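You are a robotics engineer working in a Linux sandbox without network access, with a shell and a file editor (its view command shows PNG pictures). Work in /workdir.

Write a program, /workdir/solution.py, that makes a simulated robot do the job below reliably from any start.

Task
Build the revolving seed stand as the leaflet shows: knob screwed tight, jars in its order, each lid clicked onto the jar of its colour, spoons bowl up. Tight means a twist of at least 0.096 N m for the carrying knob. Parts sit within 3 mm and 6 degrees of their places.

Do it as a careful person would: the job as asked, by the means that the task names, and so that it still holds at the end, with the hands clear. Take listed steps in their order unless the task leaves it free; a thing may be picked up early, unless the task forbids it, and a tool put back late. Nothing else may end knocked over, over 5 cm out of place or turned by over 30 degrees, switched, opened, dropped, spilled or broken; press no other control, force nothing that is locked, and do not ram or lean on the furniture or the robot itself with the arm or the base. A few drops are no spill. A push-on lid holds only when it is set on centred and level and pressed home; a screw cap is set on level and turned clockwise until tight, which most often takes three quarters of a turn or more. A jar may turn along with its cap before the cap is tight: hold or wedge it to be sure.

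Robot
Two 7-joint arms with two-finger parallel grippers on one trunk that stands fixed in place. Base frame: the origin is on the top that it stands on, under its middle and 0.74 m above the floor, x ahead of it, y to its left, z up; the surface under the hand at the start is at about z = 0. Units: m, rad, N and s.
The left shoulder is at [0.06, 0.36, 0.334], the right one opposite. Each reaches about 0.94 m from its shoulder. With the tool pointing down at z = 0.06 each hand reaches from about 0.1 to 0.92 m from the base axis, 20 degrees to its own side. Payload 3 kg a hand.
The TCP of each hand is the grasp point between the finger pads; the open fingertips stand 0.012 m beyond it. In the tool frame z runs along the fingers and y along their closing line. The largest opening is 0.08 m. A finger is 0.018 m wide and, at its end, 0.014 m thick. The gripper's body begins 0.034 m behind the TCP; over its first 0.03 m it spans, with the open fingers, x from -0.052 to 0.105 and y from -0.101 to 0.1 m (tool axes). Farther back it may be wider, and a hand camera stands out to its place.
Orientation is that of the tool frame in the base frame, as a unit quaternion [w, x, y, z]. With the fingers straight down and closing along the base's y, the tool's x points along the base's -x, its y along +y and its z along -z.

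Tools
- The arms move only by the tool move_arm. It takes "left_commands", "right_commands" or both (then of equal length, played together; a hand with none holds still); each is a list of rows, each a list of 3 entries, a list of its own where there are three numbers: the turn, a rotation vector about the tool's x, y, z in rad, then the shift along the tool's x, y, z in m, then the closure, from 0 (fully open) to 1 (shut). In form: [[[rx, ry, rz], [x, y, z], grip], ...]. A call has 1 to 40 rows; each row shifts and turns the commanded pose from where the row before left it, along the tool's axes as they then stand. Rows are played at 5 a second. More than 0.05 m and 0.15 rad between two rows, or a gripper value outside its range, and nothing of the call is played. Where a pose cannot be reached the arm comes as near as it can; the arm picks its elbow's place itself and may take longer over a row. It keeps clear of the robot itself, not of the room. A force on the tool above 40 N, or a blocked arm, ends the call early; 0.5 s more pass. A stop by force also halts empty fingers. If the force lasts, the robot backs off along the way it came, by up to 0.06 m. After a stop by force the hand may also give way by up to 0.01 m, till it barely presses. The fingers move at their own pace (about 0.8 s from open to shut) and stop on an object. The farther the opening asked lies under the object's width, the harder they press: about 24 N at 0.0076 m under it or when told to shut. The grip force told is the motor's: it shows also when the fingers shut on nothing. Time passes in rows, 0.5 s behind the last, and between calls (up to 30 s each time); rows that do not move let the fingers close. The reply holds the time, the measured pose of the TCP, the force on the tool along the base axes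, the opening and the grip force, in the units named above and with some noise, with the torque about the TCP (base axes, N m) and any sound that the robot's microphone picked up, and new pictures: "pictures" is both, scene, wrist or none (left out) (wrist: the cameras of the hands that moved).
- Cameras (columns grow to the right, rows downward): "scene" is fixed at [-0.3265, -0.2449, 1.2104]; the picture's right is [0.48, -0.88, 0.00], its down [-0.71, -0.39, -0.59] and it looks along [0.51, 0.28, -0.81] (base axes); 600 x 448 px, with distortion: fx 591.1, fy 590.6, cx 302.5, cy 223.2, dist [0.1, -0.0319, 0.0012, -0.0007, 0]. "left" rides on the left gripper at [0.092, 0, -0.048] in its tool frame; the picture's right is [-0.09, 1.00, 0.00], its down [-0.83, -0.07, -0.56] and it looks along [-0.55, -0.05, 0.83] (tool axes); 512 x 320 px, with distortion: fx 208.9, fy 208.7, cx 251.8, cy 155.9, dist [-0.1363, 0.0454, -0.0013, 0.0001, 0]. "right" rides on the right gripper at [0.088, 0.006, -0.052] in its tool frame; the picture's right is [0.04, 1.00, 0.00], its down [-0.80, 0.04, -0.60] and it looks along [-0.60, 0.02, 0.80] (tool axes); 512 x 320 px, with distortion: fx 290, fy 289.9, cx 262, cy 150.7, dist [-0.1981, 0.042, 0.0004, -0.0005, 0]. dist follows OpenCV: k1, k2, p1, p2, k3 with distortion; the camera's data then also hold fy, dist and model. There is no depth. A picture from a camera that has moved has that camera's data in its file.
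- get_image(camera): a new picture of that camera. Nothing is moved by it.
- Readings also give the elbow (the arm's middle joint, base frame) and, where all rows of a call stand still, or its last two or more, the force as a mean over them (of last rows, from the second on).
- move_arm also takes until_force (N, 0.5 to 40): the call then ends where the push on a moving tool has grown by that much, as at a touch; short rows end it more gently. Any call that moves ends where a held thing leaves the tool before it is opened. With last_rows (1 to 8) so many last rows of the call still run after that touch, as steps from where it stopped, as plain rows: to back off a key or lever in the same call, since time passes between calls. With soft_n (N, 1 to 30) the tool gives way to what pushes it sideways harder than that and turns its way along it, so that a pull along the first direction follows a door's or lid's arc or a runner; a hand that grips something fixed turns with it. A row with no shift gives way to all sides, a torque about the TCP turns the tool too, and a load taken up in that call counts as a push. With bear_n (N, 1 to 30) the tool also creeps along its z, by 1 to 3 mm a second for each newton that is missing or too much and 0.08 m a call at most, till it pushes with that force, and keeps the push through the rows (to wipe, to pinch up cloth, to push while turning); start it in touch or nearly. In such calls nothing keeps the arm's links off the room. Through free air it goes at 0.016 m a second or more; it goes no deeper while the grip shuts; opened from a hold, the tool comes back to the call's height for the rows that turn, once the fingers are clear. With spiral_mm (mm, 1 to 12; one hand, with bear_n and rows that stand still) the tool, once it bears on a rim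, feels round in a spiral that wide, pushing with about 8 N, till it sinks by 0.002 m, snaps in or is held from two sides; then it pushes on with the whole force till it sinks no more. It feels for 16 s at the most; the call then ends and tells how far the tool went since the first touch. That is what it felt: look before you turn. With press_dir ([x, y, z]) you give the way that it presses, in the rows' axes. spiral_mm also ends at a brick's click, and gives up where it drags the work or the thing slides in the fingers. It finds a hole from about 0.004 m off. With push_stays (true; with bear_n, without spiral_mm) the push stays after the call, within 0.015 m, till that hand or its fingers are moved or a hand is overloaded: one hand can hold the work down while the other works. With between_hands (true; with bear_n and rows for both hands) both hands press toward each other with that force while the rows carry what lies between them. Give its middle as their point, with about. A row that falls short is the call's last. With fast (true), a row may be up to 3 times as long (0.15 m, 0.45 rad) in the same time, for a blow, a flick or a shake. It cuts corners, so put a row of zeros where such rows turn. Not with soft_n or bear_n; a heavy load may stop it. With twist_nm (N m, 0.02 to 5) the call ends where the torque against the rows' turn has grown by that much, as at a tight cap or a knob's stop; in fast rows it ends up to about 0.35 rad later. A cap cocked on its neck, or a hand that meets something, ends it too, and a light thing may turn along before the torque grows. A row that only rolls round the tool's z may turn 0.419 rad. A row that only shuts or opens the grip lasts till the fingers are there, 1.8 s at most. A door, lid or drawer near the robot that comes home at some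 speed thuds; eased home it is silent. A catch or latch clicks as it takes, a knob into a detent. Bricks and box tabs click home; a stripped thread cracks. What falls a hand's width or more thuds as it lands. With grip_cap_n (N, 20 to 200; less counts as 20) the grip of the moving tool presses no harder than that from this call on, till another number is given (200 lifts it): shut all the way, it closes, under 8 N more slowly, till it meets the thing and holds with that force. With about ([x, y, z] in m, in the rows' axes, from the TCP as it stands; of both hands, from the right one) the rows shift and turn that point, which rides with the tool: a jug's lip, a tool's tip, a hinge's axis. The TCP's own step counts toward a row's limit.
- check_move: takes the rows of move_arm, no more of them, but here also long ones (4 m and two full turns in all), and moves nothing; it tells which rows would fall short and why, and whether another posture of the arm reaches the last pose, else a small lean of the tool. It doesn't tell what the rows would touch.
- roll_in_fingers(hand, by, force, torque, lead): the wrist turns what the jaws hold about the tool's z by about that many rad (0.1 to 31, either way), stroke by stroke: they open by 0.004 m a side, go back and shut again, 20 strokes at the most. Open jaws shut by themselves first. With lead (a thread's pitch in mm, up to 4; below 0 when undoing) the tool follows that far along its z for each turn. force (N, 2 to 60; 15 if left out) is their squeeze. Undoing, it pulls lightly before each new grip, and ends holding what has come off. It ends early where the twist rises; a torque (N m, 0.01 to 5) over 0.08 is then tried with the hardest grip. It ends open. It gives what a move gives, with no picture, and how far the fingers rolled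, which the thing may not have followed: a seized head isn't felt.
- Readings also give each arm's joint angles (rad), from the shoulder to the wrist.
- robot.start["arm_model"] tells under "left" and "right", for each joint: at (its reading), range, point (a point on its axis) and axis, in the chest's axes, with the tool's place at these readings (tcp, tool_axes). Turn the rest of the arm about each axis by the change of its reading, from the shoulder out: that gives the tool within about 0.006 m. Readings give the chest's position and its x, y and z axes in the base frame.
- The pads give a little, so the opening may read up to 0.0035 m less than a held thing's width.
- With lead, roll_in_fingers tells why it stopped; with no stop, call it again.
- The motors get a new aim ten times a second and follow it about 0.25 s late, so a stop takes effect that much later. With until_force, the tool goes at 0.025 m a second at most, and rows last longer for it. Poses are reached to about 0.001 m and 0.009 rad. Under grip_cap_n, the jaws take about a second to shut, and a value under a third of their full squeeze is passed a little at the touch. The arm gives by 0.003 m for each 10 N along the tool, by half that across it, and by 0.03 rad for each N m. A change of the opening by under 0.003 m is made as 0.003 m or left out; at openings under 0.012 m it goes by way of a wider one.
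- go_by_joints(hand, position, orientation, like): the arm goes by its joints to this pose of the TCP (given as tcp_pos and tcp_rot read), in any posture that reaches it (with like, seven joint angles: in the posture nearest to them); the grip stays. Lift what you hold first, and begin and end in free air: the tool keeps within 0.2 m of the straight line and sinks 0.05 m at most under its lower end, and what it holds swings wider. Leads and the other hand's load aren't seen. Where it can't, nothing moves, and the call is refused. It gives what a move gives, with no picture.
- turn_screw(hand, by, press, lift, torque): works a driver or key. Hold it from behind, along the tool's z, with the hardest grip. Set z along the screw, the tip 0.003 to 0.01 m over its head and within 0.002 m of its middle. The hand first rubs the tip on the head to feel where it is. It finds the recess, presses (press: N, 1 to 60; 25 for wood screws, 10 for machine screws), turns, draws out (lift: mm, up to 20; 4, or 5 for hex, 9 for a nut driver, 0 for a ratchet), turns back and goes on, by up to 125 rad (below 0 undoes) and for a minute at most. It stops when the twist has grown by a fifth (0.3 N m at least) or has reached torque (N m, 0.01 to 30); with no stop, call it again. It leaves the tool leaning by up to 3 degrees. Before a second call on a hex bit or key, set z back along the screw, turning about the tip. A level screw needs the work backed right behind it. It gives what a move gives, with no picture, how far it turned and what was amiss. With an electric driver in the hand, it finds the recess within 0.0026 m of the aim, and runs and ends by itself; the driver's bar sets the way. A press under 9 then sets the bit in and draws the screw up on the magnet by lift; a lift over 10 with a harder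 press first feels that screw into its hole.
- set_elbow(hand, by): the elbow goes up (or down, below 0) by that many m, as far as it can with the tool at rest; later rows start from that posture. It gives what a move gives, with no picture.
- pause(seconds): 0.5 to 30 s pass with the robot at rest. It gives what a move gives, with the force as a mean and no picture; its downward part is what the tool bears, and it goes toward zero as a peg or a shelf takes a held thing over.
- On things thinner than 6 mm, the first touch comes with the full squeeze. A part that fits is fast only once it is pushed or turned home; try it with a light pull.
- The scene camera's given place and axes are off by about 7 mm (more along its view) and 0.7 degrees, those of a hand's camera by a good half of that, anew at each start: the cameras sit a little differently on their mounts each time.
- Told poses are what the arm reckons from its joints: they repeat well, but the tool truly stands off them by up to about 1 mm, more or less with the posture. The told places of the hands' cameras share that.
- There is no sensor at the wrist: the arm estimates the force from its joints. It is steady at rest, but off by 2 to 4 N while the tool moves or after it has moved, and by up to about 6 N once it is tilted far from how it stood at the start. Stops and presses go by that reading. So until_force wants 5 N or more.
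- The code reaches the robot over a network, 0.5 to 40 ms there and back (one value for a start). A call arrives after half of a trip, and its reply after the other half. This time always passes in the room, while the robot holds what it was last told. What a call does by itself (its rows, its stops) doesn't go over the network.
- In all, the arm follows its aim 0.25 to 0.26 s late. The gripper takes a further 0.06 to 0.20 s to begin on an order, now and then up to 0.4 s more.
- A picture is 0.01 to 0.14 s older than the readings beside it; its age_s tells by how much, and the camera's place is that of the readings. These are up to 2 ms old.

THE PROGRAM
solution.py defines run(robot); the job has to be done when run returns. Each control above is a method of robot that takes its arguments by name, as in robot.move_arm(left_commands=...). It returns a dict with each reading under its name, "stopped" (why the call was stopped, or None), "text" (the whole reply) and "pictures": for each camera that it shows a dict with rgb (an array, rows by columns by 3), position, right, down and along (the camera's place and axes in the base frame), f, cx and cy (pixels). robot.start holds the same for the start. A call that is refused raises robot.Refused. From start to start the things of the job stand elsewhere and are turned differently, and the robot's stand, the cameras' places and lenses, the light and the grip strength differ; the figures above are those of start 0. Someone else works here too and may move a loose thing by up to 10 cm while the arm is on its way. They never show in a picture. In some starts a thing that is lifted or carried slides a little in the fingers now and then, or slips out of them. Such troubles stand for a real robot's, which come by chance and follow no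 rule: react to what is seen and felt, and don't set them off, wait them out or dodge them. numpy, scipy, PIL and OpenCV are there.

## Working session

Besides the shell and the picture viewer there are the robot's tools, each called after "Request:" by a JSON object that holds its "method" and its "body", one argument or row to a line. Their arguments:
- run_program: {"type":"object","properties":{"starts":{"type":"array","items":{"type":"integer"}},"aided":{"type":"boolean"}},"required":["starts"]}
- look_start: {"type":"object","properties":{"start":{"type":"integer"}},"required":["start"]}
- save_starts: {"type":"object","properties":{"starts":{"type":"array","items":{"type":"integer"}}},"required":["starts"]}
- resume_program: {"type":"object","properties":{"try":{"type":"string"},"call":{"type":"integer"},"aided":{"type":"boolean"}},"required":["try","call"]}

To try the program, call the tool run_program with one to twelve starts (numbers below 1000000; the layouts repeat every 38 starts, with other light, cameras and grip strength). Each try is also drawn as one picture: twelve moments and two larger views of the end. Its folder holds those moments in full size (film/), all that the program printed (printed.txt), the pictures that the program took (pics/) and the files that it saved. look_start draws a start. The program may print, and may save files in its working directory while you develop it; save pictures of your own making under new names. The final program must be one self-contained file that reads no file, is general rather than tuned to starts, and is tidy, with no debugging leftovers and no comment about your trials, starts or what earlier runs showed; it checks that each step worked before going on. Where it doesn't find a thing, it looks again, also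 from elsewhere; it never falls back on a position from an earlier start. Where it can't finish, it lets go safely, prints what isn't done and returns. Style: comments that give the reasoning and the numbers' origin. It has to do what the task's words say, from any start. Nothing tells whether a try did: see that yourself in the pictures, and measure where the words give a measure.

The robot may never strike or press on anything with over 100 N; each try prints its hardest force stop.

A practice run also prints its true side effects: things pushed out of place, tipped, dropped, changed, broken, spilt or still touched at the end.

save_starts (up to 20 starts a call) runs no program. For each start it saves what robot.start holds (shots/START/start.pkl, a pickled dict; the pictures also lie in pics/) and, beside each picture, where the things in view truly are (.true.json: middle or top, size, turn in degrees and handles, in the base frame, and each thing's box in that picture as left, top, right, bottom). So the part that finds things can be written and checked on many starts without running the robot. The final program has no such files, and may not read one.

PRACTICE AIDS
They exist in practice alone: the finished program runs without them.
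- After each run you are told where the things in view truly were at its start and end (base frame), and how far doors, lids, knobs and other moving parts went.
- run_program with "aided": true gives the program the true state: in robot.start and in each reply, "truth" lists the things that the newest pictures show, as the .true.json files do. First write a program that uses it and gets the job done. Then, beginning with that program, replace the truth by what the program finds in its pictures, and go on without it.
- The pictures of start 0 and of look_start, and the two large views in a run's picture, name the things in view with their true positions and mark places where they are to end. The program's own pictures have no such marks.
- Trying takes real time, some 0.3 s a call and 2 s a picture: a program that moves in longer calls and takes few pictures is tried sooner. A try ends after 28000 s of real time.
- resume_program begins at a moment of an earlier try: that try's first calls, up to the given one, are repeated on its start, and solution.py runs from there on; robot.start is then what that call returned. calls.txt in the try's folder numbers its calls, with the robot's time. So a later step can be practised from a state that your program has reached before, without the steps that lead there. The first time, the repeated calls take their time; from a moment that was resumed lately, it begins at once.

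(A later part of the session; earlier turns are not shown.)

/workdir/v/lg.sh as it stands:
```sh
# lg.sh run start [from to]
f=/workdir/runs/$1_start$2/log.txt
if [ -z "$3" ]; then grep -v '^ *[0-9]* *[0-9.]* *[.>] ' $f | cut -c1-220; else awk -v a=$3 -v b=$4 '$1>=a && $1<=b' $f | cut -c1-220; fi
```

Request:
{"method": "run_program", "body": {
  "starts": [15,7,1],
  "aided": true
}}

```text
start 15: the program ran to its end; ended at 947 s after 706 calls; force stops 0; side effects: none; picture: runs/024_start15/film.png
truly, at the start (base frame, m): iron stand foot middle [0.424, 0.045, 0.04], turned -124.0 degrees; thrust bearing middle [0.251, 0.024, 0.0], turned 23.0 degrees; turning dish middle [0.362, 0.294, 0.004], turned -107.0 degrees; spacer sleeve middle [0.295, 0.024, 0.002], turned -169.0 degrees; jar plate middle [0.544, 0.406, 0.005], turned 166.0 degrees; green seed jar middle [0.208, -0.033, 0.026], turned 116.0 degrees; yellow seed jar middle [0.12, -0.092, 0.026], turned -107.0 degrees; pink seed jar middle [0.248, 0.139, 0.026], turned 109.0 degrees; seed spoon middle [0.379, -0.101, 0.054], turned -100.0 degrees; seed spoon middle [0.371, -0.15, 0.054], turned -100.0 degrees; seed spoon middle [0.362, -0.199, 0.054], turned -100.0 degrees; carrying knob middle [0.474, 0.166, 0.009], turned -109.0 degrees; green jar lid middle [0.237, -0.291, 0.001], turned 54.0 degrees; yellow jar lid middle [0.3, -0.103, 0.001], turned -45.0 degrees; pink jar lid middle [0.145, 0.264, 0.001], turned -43.0 degrees; steel canister lid middle [0.506, -0.496, 0.095], turned -160.0 degrees
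truly, at the end (base frame, m): iron stand foot middle [0.425, 0.044, 0.04], turned -124.0 degrees; turning dish middle [0.425, 0.044, 0.03], turned -67.0 degrees; jar plate middle [0.425, 0.044, 0.064], turned -178.0 degrees; green seed jar middle [0.208, -0.033, 0.026], turned 116.0 degrees; yellow seed jar middle [0.12, -0.092, 0.026], turned -107.0 degrees; carrying knob middle [0.473, 0.067, 0.056], turned -128.0 degrees; pink jar lid middle [0.145, 0.264, 0.001], turned -43.0 degrees; steel canister lid middle [0.506, -0.496, 0.095], turned -160.0 degrees; steel canister middle [0.506, -0.496, 0.048], turned -160.0 degrees
Setback: no hand can take it and place it.
Setback: the knob doesn't get tight.
Not done: knob, green jar, pink jar, yellow jar, green lid, pink lid, yellow lid, spoon 1, spoon 2, spoon 3

start 7: the program ran to its end; ended at 176 s after 158 calls; force stops 1, the hardest at 40 N; side effects: none; picture: runs/024_start7/film.png
truly, at the start (base frame, m): iron stand foot middle [0.322, 0.034, 0.043], turned -99.0 degrees; thrust bearing middle [0.14, 0.03, 0.003], turned 45.0 degrees; turning dish middle [0.508, 0.264, 0.007], turned 89.0 degrees; spacer sleeve middle [0.174, 0.128, 0.005], turned 70.0 degrees; jar plate middle [0.247, 0.461, 0.008], turned 6.0 degrees; green seed jar middle [0.287, 0.134, 0.029], turned -166.0 degrees; yellow seed jar middle [0.055, -0.139, 0.029], turned 157.0 degrees; pink seed jar middle [0.323, -0.222, 0.029], turned -177.0 degrees; seed spoon middle [0.489, -0.08, 0.057], turned -107.0 degrees; seed spoon middle [0.474, -0.128, 0.057], turned -107.0 degrees; seed spoon middle [0.46, -0.176, 0.057], turned -107.0 degrees; carrying knob middle [0.468, 0.136, 0.012], turned -46.0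 degrees; green jar lid middle [0.225, -0.128, 0.004], turned -120.0 degrees; yellow jar lid middle [0.225, -0.224, 0.004], turned -23.0 degrees; pink jar lid middle [0.49, 0.041, 0.004], turned 12.0 degrees; leaflet middle [0.678, 0.029, 0.131], turned -103.0 degrees
truly, at the end (base frame, m): iron stand foot middle [0.322, 0.034, 0.043], turned -99.0 degrees; thrust bearing middle [0.143, 0.029, 0.003], turned 47.0 degrees; turning dish middle [0.508, 0.264, 0.007], turned 89.0 degrees; spacer sleeve middle [0.174, 0.128, 0.005], turned 70.0 degrees; jar plate middle [0.247, 0.461, 0.008], turned 6.0 degrees; green seed jar middle [0.287, 0.134, 0.029], turned -166.0 degrees; yellow seed jar middle [0.055, -0.139, 0.029], turned 157.0 degrees; seed spoon middle [0.489, -0.08, 0.057], turned -107.0 degrees; seed spoon middle [0.474, -0.128, 0.057], turned -107.0 degrees; seed spoon middle [0.46, -0.176, 0.057], turned -107.0 degrees; carrying knob middle [0.468, 0.136, 0.012], turned -46.0 degrees; green jar lid middle [0.225, -0.128, 0.004], turned -120.0 degrees; pink jar lid middle [0.49, 0.041, 0.004], turned 12.0 degrees; steel canister lid middle [0.562, -0.482, 0.098], turned 140.0 degrees; steel canister middle [0.562, -0.483, 0.051], turned 140.0 degrees
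Setback: the right arm stopped: stopped in row 12 (right hand): the force on the tool passed its limit at 40 N (the readings are from after the stop); the commanded pose is now the measured one.
Setback: the right arm stopped: stopped in row 5 (right hand): the held thing left the tool; the commanded pose is now the measured one.
Not done: bearing, dish, sleeve, plate, knob, green jar, pink jar, yellow jar, green lid, pink lid, yellow lid, spoon 1, spoon 2, spoon 3

start 1: the program ran to its end; ended at 112 s after 120 calls; force stops 0; side effects: none; picture: runs/024_start1/film.png
truly, at the start (base frame, m): iron stand foot middle [0.366, 0.052, 0.041], turned -66.0 degrees; thrust bearing middle [0.438, 0.146, 0.001], turned -23.0 degrees; turning dish middle [0.255, 0.476, 0.005], turned -105.0 degrees; spacer sleeve middle [0.134, -0.054, 0.003], turned 13.0 degrees; jar plate middle [0.331, 0.23, 0.006], turned 78.0 degrees; green seed jar middle [0.234, 0.036, 0.027], turned -53.0 degrees; yellow seed jar middle [0.385, -0.086, 0.027], turned 112.0 degrees; pink seed jar middle [0.378, -0.177, 0.027], turned -161.0 degrees; seed spoon middle [0.518, -0.065, 0.055], turned -93.0 degrees; seed spoon middle [0.515, -0.115, 0.055], turned -93.0 degrees; seed spoon middle [0.512, -0.165, 0.055], turned -74.0 degrees; carrying knob middle [0.479, 0.085, 0.01], turned 5.0 degrees; green jar lid middle [0.189, -0.044, 0.002], turned 100.0 degrees; yellow jar lid middle [0.134, 0.112, 0.002], turned 174.0 degrees; pink jar lid middle [0.453, -0.308, 0.002], turned -105.0 degrees; steel canister lid middle [0.765, -0.376, 0.096], turned -163.0 degrees
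truly, at the end (base frame, m): iron stand foot middle [0.366, 0.052, 0.041], turned -66.0 degrees; thrust bearing middle [0.438, 0.146, 0.001], turned -23.0 degrees; turning dish middle [0.255, 0.476, 0.005], turned -105.0 degrees; jar plate middle [0.331, 0.23, 0.006], turned 78.0 degrees; yellow seed jar middle [0.385, -0.086, 0.027], turned 112.0 degrees; pink seed jar middle [0.378, -0.177, 0.027], turned -161.0 degrees; seed spoon middle [0.518, -0.065, 0.055], turned -93.0 degrees; seed spoon middle [0.515, -0.115, 0.055], turned -93.0 degrees; seed spoon middle [0.512, -0.165, 0.055], turned -74.0 degrees; carrying knob middle [0.479, 0.085, 0.01], turned 5.0 degrees; pink jar lid middle [0.453, -0.308, 0.002], turned -105.0 degrees
Setback: not found: dish.
Setback: not found: dish.
Not done: foot, bearing, dish, sleeve, plate, knob, green jar, pink jar, yellow jar, green lid, pink lid, yellow lid, spoon 1, spoon 2, spoon 3
```

```bash
cd /workdir && sh v/lg.sh 024 15 | tail -n +18; sh v/lg.sh 024 7 46 135
```

```text
 176  229.6  < calibrate ('left', np.float64(-5.0), array([-0.55,  2.4 , -8.31, -1.18, -1.18, -3.12]))
 184  235.4  < see_stand 0.79 foot[426.1  44.3  -0.1]t0.1 err[2.1 0.3 0.4]T0
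 187  238.2   < see_part 0.6 dish[363.9 294.2   0. ]t0.0 err[1.9 0.2 0. ]T0
 196  247.4   < see_load 0.69 [-15.89  -0.21  14.49] [ 0.67  0.   -0.74] dish[363.7 294.9  34.6]t1.5 err[ 1.5  0.9 -0.4]T0
 202  252.3   < see_load 0.68 [-16.01  -0.04  14.36] [ 0.67  0.   -0.74] dish[427.8  46.7 103.5]t0.2 err[ 1.8  0.8 -0.5]T2
 208  258.4  < start miss [ 0.3 -0.6 62.5]
 238  302.2   < lower felt 3.2
 248  308.2   < see_stand 0.37 foot[426.2  44.5  -0.1]t0.1 err[1.3 0.6 0.4]T0
 248  308.2  < drive_home OK 0.37 dish[427.5  44.5  24.7]t1.5 err[ 2.3  0.4 -1.3]T0
 252  313.2  < choose === sleeve right [296.33  23.71  15.    -0.26   0.  ] -> [426.28  44.64  59.5    0.     0.  ] seat=True
 255  320.0   < see_part 0.72 sleeve[296.   23.9  -0. ]t0.0 err[ 1.  -0.1  0.7]T0
 264  329.0   < see_load 0.51 [ 0.12  0.06 16.59] [ 0.05 -0.   -1.  ] sleeve[295.9  24.2  35.2]t2.7 err[0.6 0.2 0.9]T0
 272  334.3   < see_stand 0.32 foot[425.4  43.9  -0.1]t0.1 err[ 0.5 -0.1  0.6]T0
 276  336.0   < see_load 0.56 [ 0.46  0.05 16.6 ] [ 0.04 -0.   -1.  ] sleeve[427.4  43.2 105.7]t0.5 err[0.4 0.2 0.4]T3
 282  342.5  < start miss [-0.3  0.1 40.3]
 285  347.9   < lower felt 1.7
 295  355.0   < see_stand 0.38 foot[425.4  43.6   0.1]t0.1 err[ 0.4 -0.3  0.8]T0
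 295  355.0  < drive_home OK 0.38 sleeve[424.2  42.7  43.1]t4.0 err[-0.3 -1.1 -0.3]T0
 299  360.8  < choose === plate left [546.33 404.97  17.01   0.52   0.  ] -> [425.37  43.77  76.6    0.52   0.  ] seat=True
 307  368.3  < see_stand 0.36 foot[425.9  43.3   0.2]t0.1 err[ 0.9 -0.6  0.7]T0
 310  371.5   < see_part 0.75 plate[545.2 406.7   0.1]t0.0 err[1.2 0.7 0.1]T0
 318  380.0   < see_load 0.55 [ 0.85 -0.03 22.17] [-0.01  0.   -1.  ] plate[544.7 406.1  35.6]t0.1 err[0.7 1.1 0.6]T0
 324  385.9   < see_load 0.58 [ 0.84 -0.06 21.8 ] [-0.01  0.   -1.  ] plate[429.5  47.1 107.3]t0.2 err[0.5 0.1 1.3]T0
 328  391.1  < start miss [-0.2  0.4 25.4]
 332  396.5   < lower felt 4.5
 342  403.1   < see_stand 0.58 foot[425.9  43.3   0.2]t0.1 err[ 0.9 -0.6  0.7]T0
 342  403.1  < drive_home OK 0.58 plate[426.2  43.8  60.2]t0.5 err[ 1.2 -0.1  1.2]T0
 345  410.7   check right hand would fall short: row 18, 19, 20, 21, 22 (row 18: the arm would meet the robot's body; short by 0.029 m and 0.0 rad; another posture of the arm reaches the last pose)
 346  410.7   check right hand would fall short: row 21, 22, 23, 24, 25 (row 21: the arm would meet the robot's body; short by 0.03 m and 0.0 rad; another posture of the arm reaches the last pose)
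 347  410.7   check right hand would fall short: row 18, 19, 20, 21, 22 (row 18: the arm would meet the robot's body; short by 0.029 m and 0.0 rad; another posture of the arm reaches the last pose)
 348  410.7   check right hand would fall short: row 21, 22, 23, 24, 25 (row 21: the arm would meet the robot's body; short by 0.03 m and 0.0 rad; another posture of the arm reaches the last pose)
 349  410.7   check right hand would fall short: row 18, 19, 20, 21, 22 (row 18: the arm would meet the robot's body; short by 0.029 m and 0.0 rad; another posture of the arm reaches the last pose)
 350  410.7   check right hand would fall short: row 21, 22, 23, 24, 25 (row 21: the arm would meet the robot's body; short by 0.03 m and 0.0 rad; another posture of the arm reaches the last pose)
 351  410.7   check right hand would fall short: row 18, 19, 20, 21, 22 (row 18: the arm would meet the robot's body; short by 0.029 m and 0.0 rad; another posture of the arm reaches the last pose)
 352  410.7   check right hand would fall short: row 21, 22, 23, 24, 25 (row 21: the arm would meet the robot's body; short by 0.03 m and 0.0 rad; another posture of the arm reaches the last pose)
 353  410.7   check right hand would fall short: row 18, 19, 20, 21, 22 (row 18: the arm would meet the robot's body; short by 0.029 m and 0.0 rad; another posture of the arm reaches the last pose)
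 354  410.7   check right hand would fall short: row 21, 22, 23, 24, 25 (row 21: the arm would meet the robot's body; short by 0.03 m and 0.0 rad; another posture of the arm reaches the last pose)
 355  410.7   check right hand would fall short: row 18, 19, 20, 21, 22 (row 18: the arm would meet the robot's body; short by 0.029 m and 0.0 rad; another posture of the arm reaches the last pose)
 356  410.7   check right hand would fall short: row 21, 22, 23, 24, 25 (row 21: the arm would meet the robot's body; short by 0.03 m and 0.0 rad; another posture of the arm reaches the last pose)
 357  410.7   check right hand would fall short: row 18, 19, 20, 21, 22 (row 18: the arm would meet the robot's body; short by 0.029 m and 0.0 rad; another posture of the arm reaches the last pose)
 358  410.7   check right hand would fall short: row 21, 22, 23, 24, 25 (row 21: the arm would meet the robot's body; short by 0.03 m and 0.0 rad; another posture of the arm reaches the last pose)
 359  410.7   check right hand would fall short: row 18, 19, 20, 21, 22 (row 18: the arm would meet the robot's body; short by 0.029 m and 0.0 rad; another posture of the arm reaches the last pose)
 360  410.7   check right hand would fall short: row 21, 22, 23, 24, 25 (row 21: the arm would meet the robot's body; short by 0.03 m and 0.0 rad; another posture of the arm reaches the last pose)
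 361  410.7   check right hand would fall short: row 18, 19, 20, 21, 22 (row 18: the arm would meet the robot's body; short by 0.029 m and 0.0 rad; another posture of the arm reaches the last pose)
 362  410.7   check right hand would fall short: row 21, 22, 23, 24, 25 (row 21: the arm would meet the robot's body; short by 0.03 m and 0.0 rad; another posture of the arm reaches the last pose)
 363  410.7   check right hand would fall short: row 18, 19, 20, 21, 22 (row 18: the arm would meet the robot's body; short by 0.029 m and 0.0 rad; another posture of the arm reaches the last pose)
 364  410.7   check right hand would fall short: row 21, 22, 23, 24, 25 (row 21: the arm would meet the robot's body; short by 0.03 m and 0.0 rad; another posture of the arm reaches the last pose)
 365  410.7   check right hand would fall short: row 18, 19, 20, 21, 22 (row 18: the arm would meet the robot's body; short by 0.029 m and 0.0 rad; another posture of the arm reaches the last pose)
 366  410.7   check right hand would fall short: row 21, 22, 23, 24, 25 (row 21: the arm would meet the robot's body; short by 0.03 m and 0.0 rad; another posture of the arm reaches the last pose)
 367  410.7   check right hand would fall short: row 18, 19, 20, 21, 22 (row 18: the arm would meet the robot's body; short by 0.029 m and 0.0 rad; another posture of the arm reaches the last pose)
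 368  410.7   check right hand would fall short: row 21, 22, 23, 24, 25 (row 21: the arm would meet the robot's body; short by 0.03 m and 0.0 rad; another posture of the arm reaches the last pose)
 368  410.7   ! choose no hand can take it and place it score 0.58 plate[426.2  43.8  60.2]t0.5 err[ 1.2 -0.1  1.2]T0
 368  410.7 PRINT Setback: no hand can take it and place it.
 402  435.3 < see_stand 0.54 foot[425.6  42.5   1.1]t0.1 err[ 0.6 -1.4  1.8]T0 plate yaw 31.9 t0.5 [-0.56  0.12 60.42]
 402  435.3 < find_all 
 404  435.3  < choose === knob right [168.04  71.13  15.8    2.82   0.36] -> [183.    63.    15.8    2.88   0.36] seat=False
 412  457.0   < see_part 0.55 knob[212.1  58.8  11.9]t86.0 err[-0.5  0.   0.1]T85
 419  464.5   < see_load 0.65 [41.83 -0.42 21.82] [-0.9   0.01 -0.43] knob[212.1  58.5  46.7]t85.3 err[-0.5  0.5  0.2]T85
 428  472.8  < see_part 0.57 knob[229.3  51.7  11.2]t85.3 err[ 0.4 -0.5 -0.2]T85
 430  472.8  < choose === knob right [183.84  62.87  15.8    2.9    0.82] -> [183.    63.    48.     3.4   -0.67] seat=False
 438  478.1   < see_part 0.6 knob[228.8  51.7  11.2]t85.3 err[-0.2 -0.6 -0.2]T85
 444  485.2   < see_load 0.73 [25.57  0.47 39.52] [-0.59 -0.01 -0.8 ] knob[229.   51.4  44.3]t83.6 err[-0.8  0.4 -0.3]T85
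 455  497.9  < see_part 0.44 knob[181.8  62.6   2.4]t1.6 err[2.6 0.9 2.4]T0
 457  497.9  < choose === knob right [183.05  63.06  50.38   4.19   0.  ] -> [425.53  42.73 127.8    3.4    0.  ] seat=True
 465  502.1   < see_part 0.63 knob[180.4  62.4   2.4]t1.6 err[1.  0.9 2.4]T0
 474  511.6   < see_load 0.7 [-2.65  0.48 52.68] [ 0.01 -0.01 -1.  ] knob[179.9  60.4  35.3]t0.7 err[-0.1 -1.2  0.4]T0
 482  517.9   < see_stand 0.61 foot[426.2  43.9   0. ]t0.1 err[ 1.2 -0.   0.7]T0 plate yaw 32.0 t0.1 [-0.74  0.05 60.06]
 486  520.3   < see_load 0.62 [-2.66  0.43 53.  ] [ 0.01 -0.01 -1.  ] knob[428.   42.5 105.6]t0.3 err[-1.1 -0.5  0.6]T1
 490  525.3  < start miss [-1.  -0.3  8.1]
 666  899.0    ! screw the knob doesn't get tight score 0.62 knob[428.   42.5 105.6]t0.3 err[-1.1 -0.5  0.6]T1
 666  899.0 PRINT Setback: the knob doesn't get tight.
 704  934.3 < see_stand 0.47 foot[426.3  42.    0.7]t0.1 err[ 1.2 -1.9  1.4]T0 plate yaw 31.5 t0.5 [-1.02  0.11 60.6 ]
 704  934.3 < find_all knob:None
 706  946.6 PRINT Not done: knob, green jar, pink jar, yellow jar, green lid, pink lid, yellow lid, spoon 1, spoon 2, spoon 3
 706  946.6 < cpu 48
  46   39.3 . pic 11
  46   39.3 < find_all 
  48   39.3  < choose === bearing right [139.58  30.64  16.48   0.79   0.72] -> [321.96  34.    32.76  -0.52   0.72] seat=True
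  48   39.3  > calibrate [ 1.01  0.17  8.04  2.91  3.12 -0.95]
  50   53.4   . r 19  [ 371.3 -150.9   67. ] F [ 0. -0. -2.] M -0.08 w 19.9 0.0 
  51   55.9   . r 10 {'until_force': 7} [ 371.9 -150.7   21. ] F [-0. -1. -1.] M 0.18 w 19.9 0.1 
  52   58.7   . r 26 {'until_force': 7} [ 371.9 -151.3   10.2] F [-1. -1. -2.] M -0.12 w 19.9 0.1 stopped in row 12 (right hand): the force on the tool passed its limit at 40 N (the readings are from after the stop); the
  52   58.7   ! calibrate the right arm stopped: stopped in row 12 (right hand): the force on the tool passed its limit at 40 N (the readings are from after the stop); the commanded pose is now the measured one score 0.1
  52   58.7 PRINT Setback: the right arm stopped: stopped in row 12 (right hand): the force on the tool passed its limit at 40 N (the readings are from after the stop); the commanded pose is now the measured one.
  53   60.1 . l 1  [290.6 518.7 374. ] F [-1. -0. -0.] M 0.07 w 80.0 0.0 
  54   62.8 . r 11  [ 371.6 -151.5  174.7] F [ 0.  1. -3.] M 0.0 w 19.9 0.1 
  56   66.6 . r 16  [ 291.1 -518.7  375. ] F [ 0. -1. -1.] M -0.17 w 80.0 0.2 
  58   70.3 . l 15  [173.3 104.5 374.9] F [-0. -0.  2.] M -0.02 w 80.0 0.1 
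  59   70.3 . pic 12
  61   71.8 . l 5  [298.2 214.  374.9] F [-0. -1.  2.] M 0.05 w 80.0 0.1 
  62   71.8 . pic 13
  64   73.0 . l 3  [281.9 190.8 374.8] F [-0.  2.  0.] M 0.04 w 80.0 0.1 
  65   73.0 . pic 14
  67   75.0 . l 7  [336.5 402.3 374.6] F [ 2. -3.  2.] M -0.04 w 80.0 0.1 
  68   75.0 . pic 15
  70   76.2 . l 3  [304.7 495.  374.3] F [0. 2. 3.] M 0.01 w 80.0 0.1 
  71   76.2 . pic 16
  73   77.4 . l 3  [290.1 518.1 374.4] F [0. 1. 1.] M 0.15 w 80.0 0.1 
  75   81.1 . r 15  [ 173.6 -104.2  374.6] F [ 1. -1. -4.] M -0.04 w 80.0 0.1 
  76   81.1 . pic 17
  78   82.8 . r 5  [ 297.8 -213.9  374.7] F [ 1.  2. -2.] M 0.07 w 80.0 0.0 
  79   82.8 . pic 18
  81   84.0 . r 3  [ 282.2 -190.5  374.5] F [ 1. -2. -2.] M -0.08 w 80.0 0.1 
  82   84.0 . pic 19
  84   86.0 . r 7  [ 336.1 -402.4  374.9] F [ 1.  0. -2.] M 0.13 w 80.0 0.0 
  85   86.0 . pic 20
  87   87.3 . r 3  [ 305.4 -494.   374.7] F [ 3. -0. -0.] M -0.09 w 80.0 0.0 
  88   87.3 . pic 21
  88   87.3 < see_stand 0.70 foot[321.6  33.9   0.2]t0.0 err[-0.4 -0.1 -2.3]T0
  88   87.3 < find_all 
  90   87.3  < choose === bearing right [139.47  30.68  16.48   1.05   0.72] -> [321.58  33.91  32.76  -0.52   0.72] seat=True
  90   87.3  > calibrate [ 1.01  0.17  8.04  2.91  3.12 -0.95]
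  92   99.8   . r 24  [ 371.8 -149.8   67.3] F [-1. -2. -2.] M -0.07 w 20.3 0.0 
  93  102.2   . r 10 {'until_force': 7} [ 371.4 -150.3   20.6] F [ 1. -1.  1.] M -0.02 w 20.3 0.1 
  94  105.2   . r 26 {'until_force': 7} [ 372.  -149.8   10.1] F [0. 0. 0.] M -0.11 w 20.3 0.0 stopped in row 12 (right hand): touch
  95  106.5   . r 4  [ 371.5 -150.2   70.4] F [-0. -0. -2.] M -0.09 w 20.3 0.0 
  97  109.2   . r 10  [320.4  34.2 168. ] F [ 1. -2. -2.] M -0.12 w 80.0 0.0 
  98  109.2   . pic 22
 100  112.8   . r 15  [320.2  34.1 227.9] F [ 0. -1. -2.] M -0.13 w 80.0 0.0 
 101  112.8   . pic 23
 103  116.6   . r 16  [320.9  33.9 168. ] F [-1. -2. -1.] M -0.04 w 80.0 0.1 
 104  116.6   . pic 24
 106  119.5   . r 12  [320.7  34.  197.9] F [-0.  0.  0.] M -0.07 w 80.0 0.1 
 107  119.5   . pic 25
 109  125.5   . r 27  [320.2  33.4 147.6] F [-0. -1. -2.] M -0.03 w 80.0 0.0 
 110  125.5   . pic 26
 110  125.5  < calibrate ('right', np.float64(-1.9), array([ 1.64, -0.92,  6.04,  0.59,  1.32, -1.12]))
 112  128.7   . r 10  [138.8  30.6  73.7] F [-2.  0. -2.] M 0.07 w 54.0 0.0 
 113  128.7   . pic 27
 113  128.7   < see_part 0.68 bearing[140.3  30.7   0. ]t0.0 err[0.3 0.7 0.1]T0
 114  129.4   . r 1  [140.5  30.7  64.4] F [ 0.  0. -2.] M -0.04 w 54.0 0.0 
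 115  132.1   . r 11 {'until_force': 7} [140.6  30.8  14. ] F [ 0.  1. -2.] M -0.02 w 54.0 0.0 
 116  132.8   . r 1  [141.7  31.2  13.9] F [ 0.  1. -2.] M -0.1 w 54.0 0.1 
 117  134.4   . r 1  [141.7  31.2  13.8] F [ 0.  1. -2.] M -0.1 w 37.2 26.8 
 118  135.6   . r 6  [141.2  31.7  38.8] F [-1.  1. -2.] M 0.05 w 1.9 0.0 stopped in row 5 (right hand): the held thing left the tool; the commanded pose is now the measured one
 118  135.6   ! take the right arm stopped: stopped in row 5 (right hand): the held thing left the tool; the commanded pose is now the measured one score 0.68 bearing[140.3  30.7   0. ]t0.0 err[0.3 0.7 0.1]T0
 118  135.6 PRINT Setback: the right arm stopped: stopped in row 5 (right hand): the held thing left the tool; the commanded pose is now the measured one.
 119  136.3 . l 1  [290.5 518.  374.6] F [-1.  1. -0.] M 0.13 w 80.0 0.0 
 120  137.5 . r 1  [141.1  31.5  38.6] F [-1.  1. -3.] M 0.07 w 11.0 0.0 
 121  139.2 . r 6  [140.5  31.2  99.6] F [ 0.  0. -4.] M 0.13 w 11.0 0.1 
 122  140.9 . r 6  [141.2  31.5 179.1] F [ 0.  0. -3.] M 0.01 w 11.0 0.0 
 124  146.1 . r 23  [ 290.3 -518.9  378.3] F [ 0.  0. -2.] M -0.06 w 79.6 0.1 
 126  149.9 . l 16  [133.8  89.9 373.6] F [-0.  0.  1.] M 0.09 w 80.0 0.1 
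 127  149.9 . pic 28
 129  151.5 . l 5  [274.1 179.9 374.7] F [-1. -0.  2.] M 0.08 w 80.0 0.0 
 130  151.5 . pic 29
 132  152.8 . l 4  [305.5 225.6 374.1] F [-1. -1.  1.] M 0.13 w 80.0 0.1 
 133  152.8 . pic 30
 135  154.3 . l 5  [339.2 360.1 374.7] F [-1.  0.  2.] M 0.14 w 80.0 0.1 
```

```bash
cd /workdir && sh v/lg.sh 024 15 187 240 | cut -c1-170;  sh v/lg.sh 024 15 255 287| cut -c1-170; sh v/lg.sh 024 15 310 334| cut -c1-170
```

```text
 187  238.2   . pic 35
 187  238.2   < see_part 0.6 dish[363.9 294.2   0. ]t0.0 err[1.9 0.2 0. ]T0
 188  239.0   . l 1  [362.1 296.4  66. ] F [ 1. -2.  2.] M -0.07 w 41.4 0.0 
 189  241.7   . l 11 {'until_force': 7} [362.  296.4  16.1] F [ 2. -1.  2.] M -0.02 w 41.4 0.1 
 190  242.4   . l 1  [362.3 295.4  16.1] F [ 2. -0.  2.] M -0.01 w 41.4 0.1 
 191  243.1   . l 1  [361.3 294.2  16. ] F [ 2. -0.  1.] M 0.03 w 41.4 0.0 
 192  243.8   . l 1  [362.5 294.4  16.2] F [ 2. -2.  1.] M -0.06 w 41.4 0.0 
 193  244.5   . l 1  [361.6 294.1  16. ] F [ 0. -2.  2.] M -0.04 w 41.4 0.0 
 194  245.7   . l 1  [361.5 294.6  15.9] F [ 0. -2.  2.] M -0.05 w 22.9 34.7 
 195  247.4   . l 6  [361.3 294.4  51. ] F [-1. -2. -0.] M -0.21 w 22.9 34.8 
 195  247.4   > see_load [-15.38  -0.    14.31] [ 0.66  0.   -0.75]
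 196  247.4    . pic 36
 196  247.4   < see_load 0.69 [-15.89  -0.21  14.49] [ 0.67  0.   -0.74] dish[363.7 294.9  34.6]t1.5 err[ 1.5  0.9 -0.4]T0
 198  250.8   . l 13  [424.7  45.8 118.6] F [-1. -1. -1.] M 0.06 w 22.9 35.0 
 200  251.5   . l 1  [427.1  46.4 118.3] F [ 0. -0. -0.] M 0.02 w 22.9 35.1 
 201  252.3   . l 1 {'until_force': 7} [426.   45.7 119.9] F [-0. -2. -1.] M -0.12 w 22.9 34.7 
 201  252.3   > see_load [-15.89  -0.21  14.49] [ 0.67  0.   -0.74]
 202  252.3    . pic 37
 202  252.3   < see_load 0.68 [-16.01  -0.04  14.36] [ 0.67  0.   -0.74] dish[427.8  46.7 103.5]t0.2 err[ 1.8  0.8 -0.5]T2
 203  253.3   . l 2 {'until_force': 7} [425.4  45.2 111.1] F [-1. -3.  0.] M 0.02 w 22.9 34.8 
 204  254.0   . l 1  [424.6  43.8 111.1] F [-1. -2. -1.] M -0.01 w 22.9 35.2 
 205  254.7   . l 1  [424.7  43.9 111.1] F [-1. -2. -1.] M -0.01 w 22.9 35.0 
 206  255.4   . l 1  [423.5  43.6 110.9] F [-0. -3. -2.] M -0.07 w 22.9 35.1 
 207  256.1   . l 1  [425.1  42.8 110.2] F [-0. -3. -2.] M -0.06 w 22.9 35.0 
 208  258.4   . l 8 {'until_force': 7} [424.4  42.7 105.3] F [-2. -3.  0.] M -0.01 w 22.9 35.1 stopped in row 8 (left hand): touch
 208  258.4  < start miss [ 0.3 -0.6 62.5]
 209  259.5    . l 20 {'until_force': 10} [424.4  42.8 105.2] F [ 0. -2.  0.] M -0.09 w 22.9 35.2 stopped in row 3 (left hand): touch
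 210  260.7    . l 27 {'until_force': 7} [424.4  42.9 105.1] F [ 0. -2.  0.] M -0.09 w 22.9 34.5 stopped in row 3 (left hand): touch
 211  261.8    . l 3  [424.7  43.8 102.3] F [-1. -3. -1.] M -0.03 w 22.9 34.3 
 212  263.3    . l 5  [424.4  43.6  99.1] F [ 0. -0.  1.] M -0.12 w 22.6 34.9 
 213  264.8    . l 5  [424.9  43.7  96.5] F [ 2. -3.  0.] M -0.18 w 22.6 34.9 
 214  266.3    . l 5  [424.5  43.9  93.5] F [-1.  1. -0.] M 0.16 w 22.6 35.1 
 215  267.9    . l 5  [424.9  43.4  90.8] F [-1. -2.  0.] M -0.11 w 22.6 35.6 
 216  269.4    . l 5  [425.   44.2  88.3] F [-2.  0.  0.] M 0.09 w 22.6 34.9 
 217  270.9    . l 5  [425.1  43.7  85. ] F [-3. -2.  1.] M 0.02 w 22.6 35.1 
 218  272.4    . l 5  [425.7  43.8  82.1] F [-2. -2. -1.] M 0.04 w 21.8 35.2 
 219  273.9    . l 5  [425.2  43.9  79.5] F [ 0. -4. -1.] M -0.11 w 21.8 35.0 
 220  275.4    . l 5  [425.7  43.8  76.6] F [ 1. -1. -0.] M -0.09 w 21.8 34.8 
 221  276.9    . l 5  [425.9  43.9  74.1] F [-1. -4. -1.] M -0.03 w 21.8 34.7 
 222  278.5    . l 5  [425.7  44.   70.9] F [-1. -0. -0.] M 0.0 w 21.8 35.2 
 223  280.0    . l 5  [425.9  44.   68.6] F [-1. -4. -0.] M -0.21 w 21.8 34.9 
 224  281.6    . l 5  [425.7  44.2  65.5] F [-2.  0.  1.] M 0.2 w 21.8 35.1 
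 225  283.1    . l 5  [426.2  44.2  62.8] F [-2. -4. -1.] M 0.07 w 21.8 34.9 
 226  284.6    . l 5  [425.8  44.4  59.9] F [-0. -4. -0.] M -0.09 w 21.8 34.6 
 227  286.2    . l 5  [426.1  44.5  57.2] F [-2. -3.  1.] M 0.03 w 21.8 34.9 
 228  287.8    . l 5  [426.4  44.3  53.9] F [-2. -1.  0.] M 0.03 w 21.8 35.1 
 229  289.3    . l 5  [426.3  44.4  51.7] F [-1. -4. -0.] M 0.0 w 21.8 35.5 
 230  290.8    . l 5  [427.1  44.9  49.4] F [-1. -1.  3.] M -0.15 w 21.8 35.1 
 231  292.3    . l 5  [426.8  44.5  48.6] F [-0. -3.  8.] M -0.15 w 21.8 35.2 
 232  293.8    . l 5  [427.4  44.5  47.6] F [-6. -2. 18.] M 0.02 w 21.8 34.8 
 233  295.4    . l 5  [427.4  45.1  45.9] F [-3. -3. 12.] M 0.08 w 21.8 35.5 
 234  296.9    . l 5  [427.8  44.6  45.2] F [-1.  1. 15.] M 0.11 w 21.8 35.4 
 235  298.4    . l 5  [427.5  44.9  44. ] F [ 0. -4. 11.] M -0.24 w 21.8 35.4 
 236  300.0    . l 5  [427.8  44.4  43.4] F [-2. -1. 17.] M 0.09 w 21.8 34.8 
 237  301.5    . l 5  [427.6  44.9  42.4] F [-4. -1. 18.] M -0.05 w 21.8 35.2 
 238  302.2    . l 1  [426.8  44.8  46. ] F [ 0. -1. -2.] M -0.03 w 21.8 35.4 
 238  302.2   < lower felt 3.2
 239  303.1   . l 1  [426.7  44.7  46. ] F [-1. -2. -1.] M -0.02 w 31.1 0.0 
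 240  304.9   . l 6  [426.6  44.7 106.7] F [-1. -4. -1.] M -0.15 w 31.1 0.1 
 255  320.0   . pic 40
 255  320.0   < see_part 0.72 sleeve[296.   23.9  -0. ]t0.0 err[ 1.  -0.1  0.7]T0
 256  320.8   . r 1  [298.4  23.3  61.5] F [-1. -0.  1.] M 0.16 w 37.0 0.2 
 257  323.5   . r 11 {'until_force': 7} [298.7  23.2  11.8] F [ 0. -0. -0.] M 0.03 w 37.0 0.0 
 258  324.2   . r 1  [297.6  23.7  12. ] F [-1.  1. -0.] M -0.06 w 37.0 0.1 
 259  324.9   . r 1  [295.5  23.4  12. ] F [-1. -0.  1.] M 0.0 w 37.0 0.1 
 260  325.6   . r 1  [295.5  23.5  12.1] F [-1. -0.  1.] M -0.01 w 37.0 0.0 
 261  326.4   . r 1  [296.7  24.5  12.1] F [ 0. -1. -2.] M -0.04 w 37.0 0.1 
 262  327.3   . r 1  [296.7  24.5  12. ] F [ 0. -1. -1.] M -0.04 w 17.8 34.7 
 263  329.0   . r 6  [296.  24.  47.] F [-1. -1.  1.] M -0.23 w 17.8 35.1 
 263  329.0   > see_load [ 0.53 -0.   16.8 ] [-0.  0. -1.]
 264  329.0    . pic 41
 264  329.0   < see_load 0.51 [ 0.12  0.06 16.59] [ 0.05 -0.   -1.  ] sleeve[295.9  24.2  35.2]t2.7 err[0.6 0.2 0.9]T0
 266  331.4   . r 9  [429.7  93.6 115.3] F [-0. -1. -0.] M -0.02 w 17.8 35.3 
 267  331.4   . pic 42
 269  333.4   . r 7  [428.2  -6.7 115.5] F [-1. -1. -0.] M 0.08 w 17.8 35.3 
 270  333.4   . pic 43
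 272  334.3   . r 2  [429.   43.6 114.7] F [-0. -0. -0.] M -0.05 w 17.8 34.9 
 272  334.3   < see_stand 0.32 foot[425.4  43.9  -0.1]t0.1 err[ 0.5 -0.1  0.6]T0
 274  335.1   . r 1  [427.6  43.1 114.9] F [ 0. -1.  0.] M -0.05 w 17.8 35.0 
 275  336.0   . r 1 {'until_force': 7} [428.6  43.1 117.5] F [-0. -1. -0.] M -0.07 w 17.8 35.3 
 275  336.0   > see_load [ 0.12  0.06 16.59] [ 0.05 -0.   -1.  ]
 276  336.0    . pic 44
 276  336.0   < see_load 0.56 [ 0.46  0.05 16.6 ] [ 0.04 -0.   -1.  ] sleeve[427.4  43.2 105.7]t0.5 err[0.4 0.2 0.4]T3
 277  337.1   . r 2 {'until_force': 7} [429.3  43.  107.9] F [-0. -2. -2.] M 0.02 w 17.8 34.8 
 278  337.8   . r 1  [427.1  43.6 107.9] F [ 0. -1. -1.] M -0.02 w 17.8 35.2 
 279  338.6   . r 1  [427.2  43.5 107.9] F [ 0. -1. -1.] M -0.02 w 17.8 34.8 
 280  339.3   . r 1  [425.4  44.5 108. ] F [ 1. -0. -1.] M -0.07 w 17.8 34.7 
 281  340.0   . r 1  [427.1  43.6 107.7] F [ 0. -0. -0.] M 0.0 w 17.8 35.0 
 282  342.5   . r 10 {'until_force': 7} [426.2  44.   96.6] F [-1. -0.  0.] M 0.11 w 17.8 35.1 
 282  342.5  < start miss [-0.3  0.1 40.3]
 283  345.6    . r 13 {'until_force': 10} [426.5  43.9  60.4] F [ 0. -1. -0.] M 0.13 w 17.8 34.9 
 284  347.1    . r 5 {'until_force': 7} [426.2  44.3  56. ] F [-1. -2.  3.] M 0.18 w 17.8 35.0 
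 285  347.9    . r 1  [426.   44.3  58. ] F [-0. -0. -0.] M 0.01 w 17.8 35.1 
 285  347.9   < lower felt 1.7
 286  349.3   . r 1  [425.9  43.9  57.9] F [ 0. -0.  0.] M -0.05 w 27.0 0.0 
 287  351.0   . r 6  [426.   43.3 117.8] F [-1. -1. -0.] M -0.09 w 27.0 0.1 
 310  371.5   . pic 49
 310  371.5   < see_part 0.75 plate[545.2 406.7   0.1]t0.0 err[1.2 0.7 0.1]T0
 311  372.3   . l 1  [547.5 410.4  67.7] F [-2. -3.  1.] M 0.15 w 42.2 0.0 
 312  375.1   . l 11 {'until_force': 7} [547.2 410.8  18. ] F [-0. -1. -0.] M 0.09 w 42.2 0.0 
 313  375.8   . l 1  [546.1 407.8  17.8] F [1. 0. 1.] M 0.08 w 42.2 0.0 
 314  376.5   . l 1  [545.2 407.6  17.9] F [ 2. -1.  2.] M 0.05 w 42.2 0.1 
 315  377.2   . l 1  [545.5 406.5  17.8] F [ 1. -1.  1.] M 0.06 w 42.2 0.0 
 316  378.3   . l 1  [545.4 406.5  17.7] F [ 0. -1.  1.] M 0.05 w 23.7 34.8 
 317  380.0   . l 6  [545.3 406.5  52.8] F [-2. -1. -2.] M -0.09 w 23.7 34.6 
 317  380.0   > see_load [ 0.15 -0.   22.64] [-0.  0. -1.]
 318  380.0    . pic 50
 318  380.0   < see_load 0.55 [ 0.85 -0.03 22.17] [-0.01  0.   -1.  ] plate[544.7 406.1  35.6]t0.1 err[0.7 1.1 0.6]T0
 320  384.2   . l 18  [428.6  47.6 119.2] F [-1.  0. -1.] M 0.09 w 23.7 35.0 
 322  385.0   . l 1  [428.8  46.6 120. ] F [-0. -1. -1.] M -0.06 w 23.7 34.5 
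 323  385.9   . l 2 {'until_force': 7} [430.1  47.5 124.1] F [ 0. -1. -0.] M -0.09 w 23.7 34.8 
 323  385.9   > see_load [ 0.85 -0.03 22.17] [-0.01  0.   -1.  ]
 324  385.9    . pic 51
 324  385.9   < see_load 0.58 [ 0.84 -0.06 21.8 ] [-0.01  0.   -1.  ] plate[429.5  47.1 107.3]t0.2 err[0.5 0.1 1.3]T0
 325  386.9   . l 2 {'until_force': 7} [430.1  46.9 115. ] F [ 0.  0. -0.] M -0.03 w 23.7 35.4 
 326  387.6   . l 1  [427.9  45.5 115.5] F [-1.  0. -0.] M -0.13 w 23.7 34.7 
 327  388.3   . l 1  [426.4  44.3 114.9] F [ 0.  1. -1.] M -0.08 w 23.7 35.2 
 328  391.1   . l 11 {'until_force': 7} [426.3  44.4 101.8] F [-1. -3.  1.] M 0.03 w 23.7 35.1 
 328  391.1  < start miss [-0.2  0.4 25.4]
 329  393.2    . l 8 {'until_force': 10} [426.6  44.8  80.1] F [-2.  1.  1.] M 0.14 w 23.7 34.8 
 330  394.7    . l 5 {'until_force': 7} [426.8  44.5  76.9] F [-2. -1.  4.] M 0.05 w 23.7 35.2 
 331  395.8    . l 3  [427.1  44.2  76.8] F [-3.  1. 12.] M 0.11 w 23.7 35.6 
 332  396.5    . l 1  [426.6  44.7  80.9] F [-0. -2.  0.] M 0.02 w 23.7 35.1 
 332  396.5   < lower felt 4.5
 333  397.9   . l 1  [426.6  44.6  81. ] F [-0. -2.  1.] M 0.03 w 32.6 0.1 
 334  399.6   . l 6  [426.3  44.2 140.8] F [-1.  0.  0.] M -0.15 w 32.6 0.0 
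```

```bash
cd /workdir && sh v/lg.sh 024 15 444 530 | cut -c1-200
```

```text
 444  485.2    . pic 70
 444  485.2   < see_load 0.73 [25.57  0.47 39.52] [-0.59 -0.01 -0.8 ] knob[229.   51.4  44.3]t83.6 err[-0.8  0.4 -0.3]T85
 446  488.7   . r 15  [185.1  62.5  81.1] F [-1. -1.  0.] M 0.06 w 28.9 35.0 
 447  489.5   . r 1  [183.5  62.5  79.8] F [-1. -1.  0.] M 0.05 w 28.9 34.5 
 448  490.2   . r 1  [183.6  63.3  80.3] F [-1. -1.  1.] M 0.03 w 28.9 34.8 
 449  490.9   . r 1  [182.5  63.1  81. ] F [-1. -0.  0.] M 0.03 w 28.9 34.5 
 450  491.6   . r 1  [182.5  63.2  81. ] F [-1. -0.  0.] M 0.03 w 28.9 34.9 
 451  493.5   . r 7 {'until_force': 7} [183.1  62.5  49.8] F [-2. -0.  1.] M 0.23 w 28.9 35.0 
 452  495.0   . r 5 {'until_force': 7} [183.4  62.9  44.5] F [-0. -1.  1.] M 0.16 w 28.9 35.6 
 453  496.2   . r 1  [183.4  62.8  44.4] F [-0. -1.  2.] M 0.16 w 46.6 0.0 
 454  497.9   . r 6  [183.1  62.4 104.6] F [-2.  0. -0.] M -0.03 w 46.6 0.0 
 455  497.9  . pic 71
 455  497.9  < see_part 0.44 knob[181.8  62.6   2.4]t1.6 err[2.6 0.9 2.4]T0
 457  497.9  < choose === knob right [183.05  63.06  50.38   4.19   0.  ] -> [425.53  42.73 127.8    3.4    0.  ] seat=True
 459  500.4   . r 9  [215.6  44.8 108. ] F [-1. -0. -1.] M -0.11 w 46.6 0.0 
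 460  500.4   . pic 72
 462  501.4   . r 2  [155.1  79.8 107.4] F [ 0. -1.  0.] M -0.09 w 46.6 0.1 
 463  501.4   . pic 73
 465  502.1   . r 1  [184.6  62.6 107.7] F [-2. -1. -1.] M -0.01 w 46.6 0.1 
 465  502.1   < see_part 0.63 knob[180.4  62.4   2.4]t1.6 err[1.  0.9 2.4]T0
 466  502.9   . r 1  [183.6  62.4  97.9] F [-1. -0.  2.] M 0.08 w 46.6 0.2 
 467  505.6   . r 11 {'until_force': 7} [183.8  62.6  48.4] F [ 0. -1.  1.] M 0.11 w 46.6 0.0 
 468  506.3   . r 1  [182.3  62.5  48.5] F [-0. -0.  1.] M 0.02 w 46.6 0.0 
 469  507.0   . r 1  [180.9  63.4  48.3] F [ 0. -0.  0.] M 0.09 w 46.6 0.0 
 470  507.8   . r 1  [182.1  63.8  48.3] F [ 0. -0. -0.] M 0.06 w 46.6 0.0 
 471  508.5   . r 1  [181.1  63.4  48.3] F [-0. -0. -1.] M 0.04 w 46.6 0.0 
 472  509.9   . r 1  [181.1  63.4  48.3] F [ 0. -0. -1.] M 0.04 w 28.9 35.0 
 473  511.6   . r 6  [180.8  62.8  83.2] F [ 0. -1. -2.] M -0.01 w 28.9 34.8 
 473  511.6   > see_load [-1.29 -0.   50.73] [ 0.03  0.   -1.  ]
 474  511.6    . pic 74
 474  511.6   < see_load 0.7 [-2.65  0.48 52.68] [ 0.01 -0.01 -1.  ] knob[179.9  60.4  35.3]t0.7 err[-0.1 -1.2  0.4]T0
 476  514.9   . r 13  [440.2  -6.7 150.3] F [ 0. -1. -0.] M -0.08 w 28.9 34.9 
 477  514.9   . pic 75
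 479  516.9   . r 7  [414.3  89.8 150. ] F [-1. -1. -0.] M 0.04 w 28.9 34.9 
 480  516.9   . pic 76
 482  517.9   . r 2  [427.5  41.4 151. ] F [-1. -2.  0.] M 0.03 w 28.9 34.9 
 482  517.9   < see_stand 0.61 foot[426.2  43.9   0. ]t0.1 err[ 1.2 -0.   0.7]T0 plate yaw 32.0 t0.1 [-0.74  0.05 60.06]
 484  519.6   . r 1  [427.9  43.1 150.7] F [-2. -2. -1.] M 0.12 w 28.9 34.8 
 485  520.3   . r 1 {'until_force': 7} [429.9  43.2 153.8] F [-0. -2. -0.] M -0.07 w 28.9 34.9 
 485  520.3   > see_load [-2.65  0.48 52.68] [ 0.01 -0.01 -1.  ]
 486  520.3    . pic 77
 486  520.3   < see_load 0.62 [-2.66  0.43 53.  ] [ 0.01 -0.01 -1.  ] knob[428.   42.5 105.6]t0.3 err[-1.1 -0.5  0.6]T1
 487  521.3   . r 2 {'until_force': 7} [430.4  43.8 144.9] F [ 0. -1. -0.] M 0.06 w 28.9 35.3 
 488  522.0   . r 1  [428.8  44.7 145.3] F [ 0. -2. -1.] M 0.07 w 28.9 35.2 
 489  522.7   . r 1  [427.7  44.5 145.5] F [ 0. -2. -1.] M 0.05 w 28.9 34.9 
 490  525.3   . r 11 {'until_force': 7} [427.1  44.5 136.1] F [-1. -3. -1.] M -0.02 w 28.9 34.8 stopped in row 11 (right hand): touch
 490  525.3  < start miss [-1.  -0.3  8.1]
 491  526.0    . r 1 {'grip_cap_n': 30} [427.2  44.9 137.6] F [-3. -4. -1.] M -0.02 w 28.9 35.4 
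 492  531.2    . r 17 {'twist_nm': 0.2} [427.9  44.8 138.7] F [-2. -0. -2.] M -0.02 w 28.9 35.0 
 493  532.1    . r 1  [427.7  45.  137.6] F [-1. -1. -1.] M -0.01 w 37.7 0.1 
 494  536.0    . r 17  [427.8  44.9 139.6] F [-1. -2.  0.] M -0.05 w 37.7 0.0 
 495  537.7    . r 1  [427.8  44.8 139.5] F [-1. -2.  0.] M -0.04 w 0.0 0.7 
 496  542.0    . r 17 {'twist_nm': 0.2} [428.   44.5 139.4] F [ 0. -2. -0.] M -0.04 w 0.0 0.7 
 497  543.1    . r 1  [428.   44.5 139.4] F [ 0. -2. -0.] M -0.04 w 38.1 0.1 
 498  547.1    . r 17  [427.7  45.  141.5] F [-0. -1. -1.] M -0.05 w 38.1 0.1 
 499  547.8    . r 1  [427.8  44.  141.3] F [-0. -1. -1.] M -0.07 w 38.1 0.1 
 500  548.5    . r 1  [428.4  44.8 141.2] F [-0. -2. -0.] M -0.06 w 38.1 0.2 
 501  550.2    . r 1  [428.5  44.7 141.1] F [-0. -1. -1.] M -0.06 w 0.0 4.0 
 502  555.3    . r 17 {'twist_nm': 0.2} [428.6  44.9 141.5] F [ 0.  1. -1.] M 0.02 w 0.0 4.2 
 503  556.5    . r 1  [428.6  44.9 141.5] F [ 0.  1. -1.] M 0.02 w 38.1 0.1 
 504  560.4    . r 17  [428.5  45.1 143. ] F [ 0. -0. -0.] M -0.05 w 38.1 0.1 
 505  562.1    . r 1  [428.5  45.1 142.7] F [ 1. -0. -0.] M -0.05 w 0.0 27.3 
 506  566.8    . r 17 {'twist_nm': 0.2} [428.4  45.3 142.7] F [-0. -1. -1.] M -0.1 w 0.0 26.8 
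 507  567.9    . r 1  [428.4  45.3 142.7] F [-0. -1. -1.] M -0.1 w 38.1 0.1 
 508  571.8    . r 17  [428.   45.2 145. ] F [-1. -1. -0.] M -0.02 w 38.1 0.0 
 509  573.5    . r 1  [427.8  45.3 145.1] F [-1. -1. -0.] M -0.02 w 0.0 5.9 
 510  577.5    . r 17 {'twist_nm': 0.2} [428.1  45.3 146.5] F [-0. -0. -1.] M -0.13 w 0.0 5.8 
 511  578.6    . r 1  [428.   45.3 146.4] F [-0. -0. -1.] M -0.13 w 38.1 0.1 
 512  582.5    . r 17  [428.6  44.8 150.3] F [-1. -2. -1.] M -0.15 w 38.1 0.1 
 513  583.2    . r 1  [428.7  44.9 150. ] F [-1. -2. -1.] M -0.11 w 38.1 0.0 
 514  583.9    . r 1  [427.2  45.6 150. ] F [-1. -3. -1.] M -0.08 w 38.1 0.0 
 515  584.6    . r 1  [428.2  45.6 149.8] F [-1. -3. -1.] M -0.06 w 38.1 0.0 
 516  586.4    . r 1  [428.1  45.5 149.6] F [-1. -2. -2.] M -0.06 w 0.0 5.0 
 517  590.7    . r 17 {'twist_nm': 0.2} [428.6  45.3 151.6] F [-0. -1. -1.] M 0.02 w 0.0 4.1 
 518  591.8    . r 1  [428.5  45.3 151.6] F [ 1. -0. -1.] M -0.05 w 38.1 0.1 
 519  595.7    . r 17  [427.9  44.9 154.8] F [-0. -1. -0.] M -0.17 w 38.1 0.0 
 520  596.4    . r 1  [429.1  45.3 154.9] F [-1. -2. -1.] M -0.24 w 38.1 0.1 
 521  597.1    . r 1  [429.   45.4 154.8] F [-1. -2. -1.] M -0.23 w 38.1 0.1 
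 522  598.9    . r 1  [429.   45.4 154.6] F [-1. -2. -1.] M -0.23 w 0.0 6.3 
 523  600.4    . r 17 {'twist_nm': 0.2} [429.   45.1 155.1] F [-0. -1. -0.] M -0.04 w 0.0 6.5 stopped in row 4 (right hand): the torque grew by the amount asked; the commanded pose is now the measured
 524  601.1    . r 1  [428.9  45.3 155.1] F [-1. -1. -1.] M -0.02 w 0.0 6.5 
 525  602.2    . r 1  [428.9  45.3 155.1] F [-1. -0. -1.] M -0.03 w 38.1 0.1 
 526  603.7    . r 5  [428.6  44.9 154.7] F [-0. -2. -1.] M -0.05 w 38.1 0.1 
 527  604.4    . r 1  [428.6  44.9 154.8] F [ 0. -2. -1.] M -0.05 w 38.1 0.0 
 528  605.1    . r 1  [429.6  45.2 154.7] F [-0. -2. -1.] M -0.07 w 38.1 0.0 
 529  605.9    . r 1  [427.9  46.1 154.6] F [ 0. -2. -0.] M -0.12 w 38.1 0.1 
 530  606.6    . r 1  [429.3  45.1 154.6] F [-0. -2. -1.] M -0.14 w 38.1 0.1 
```

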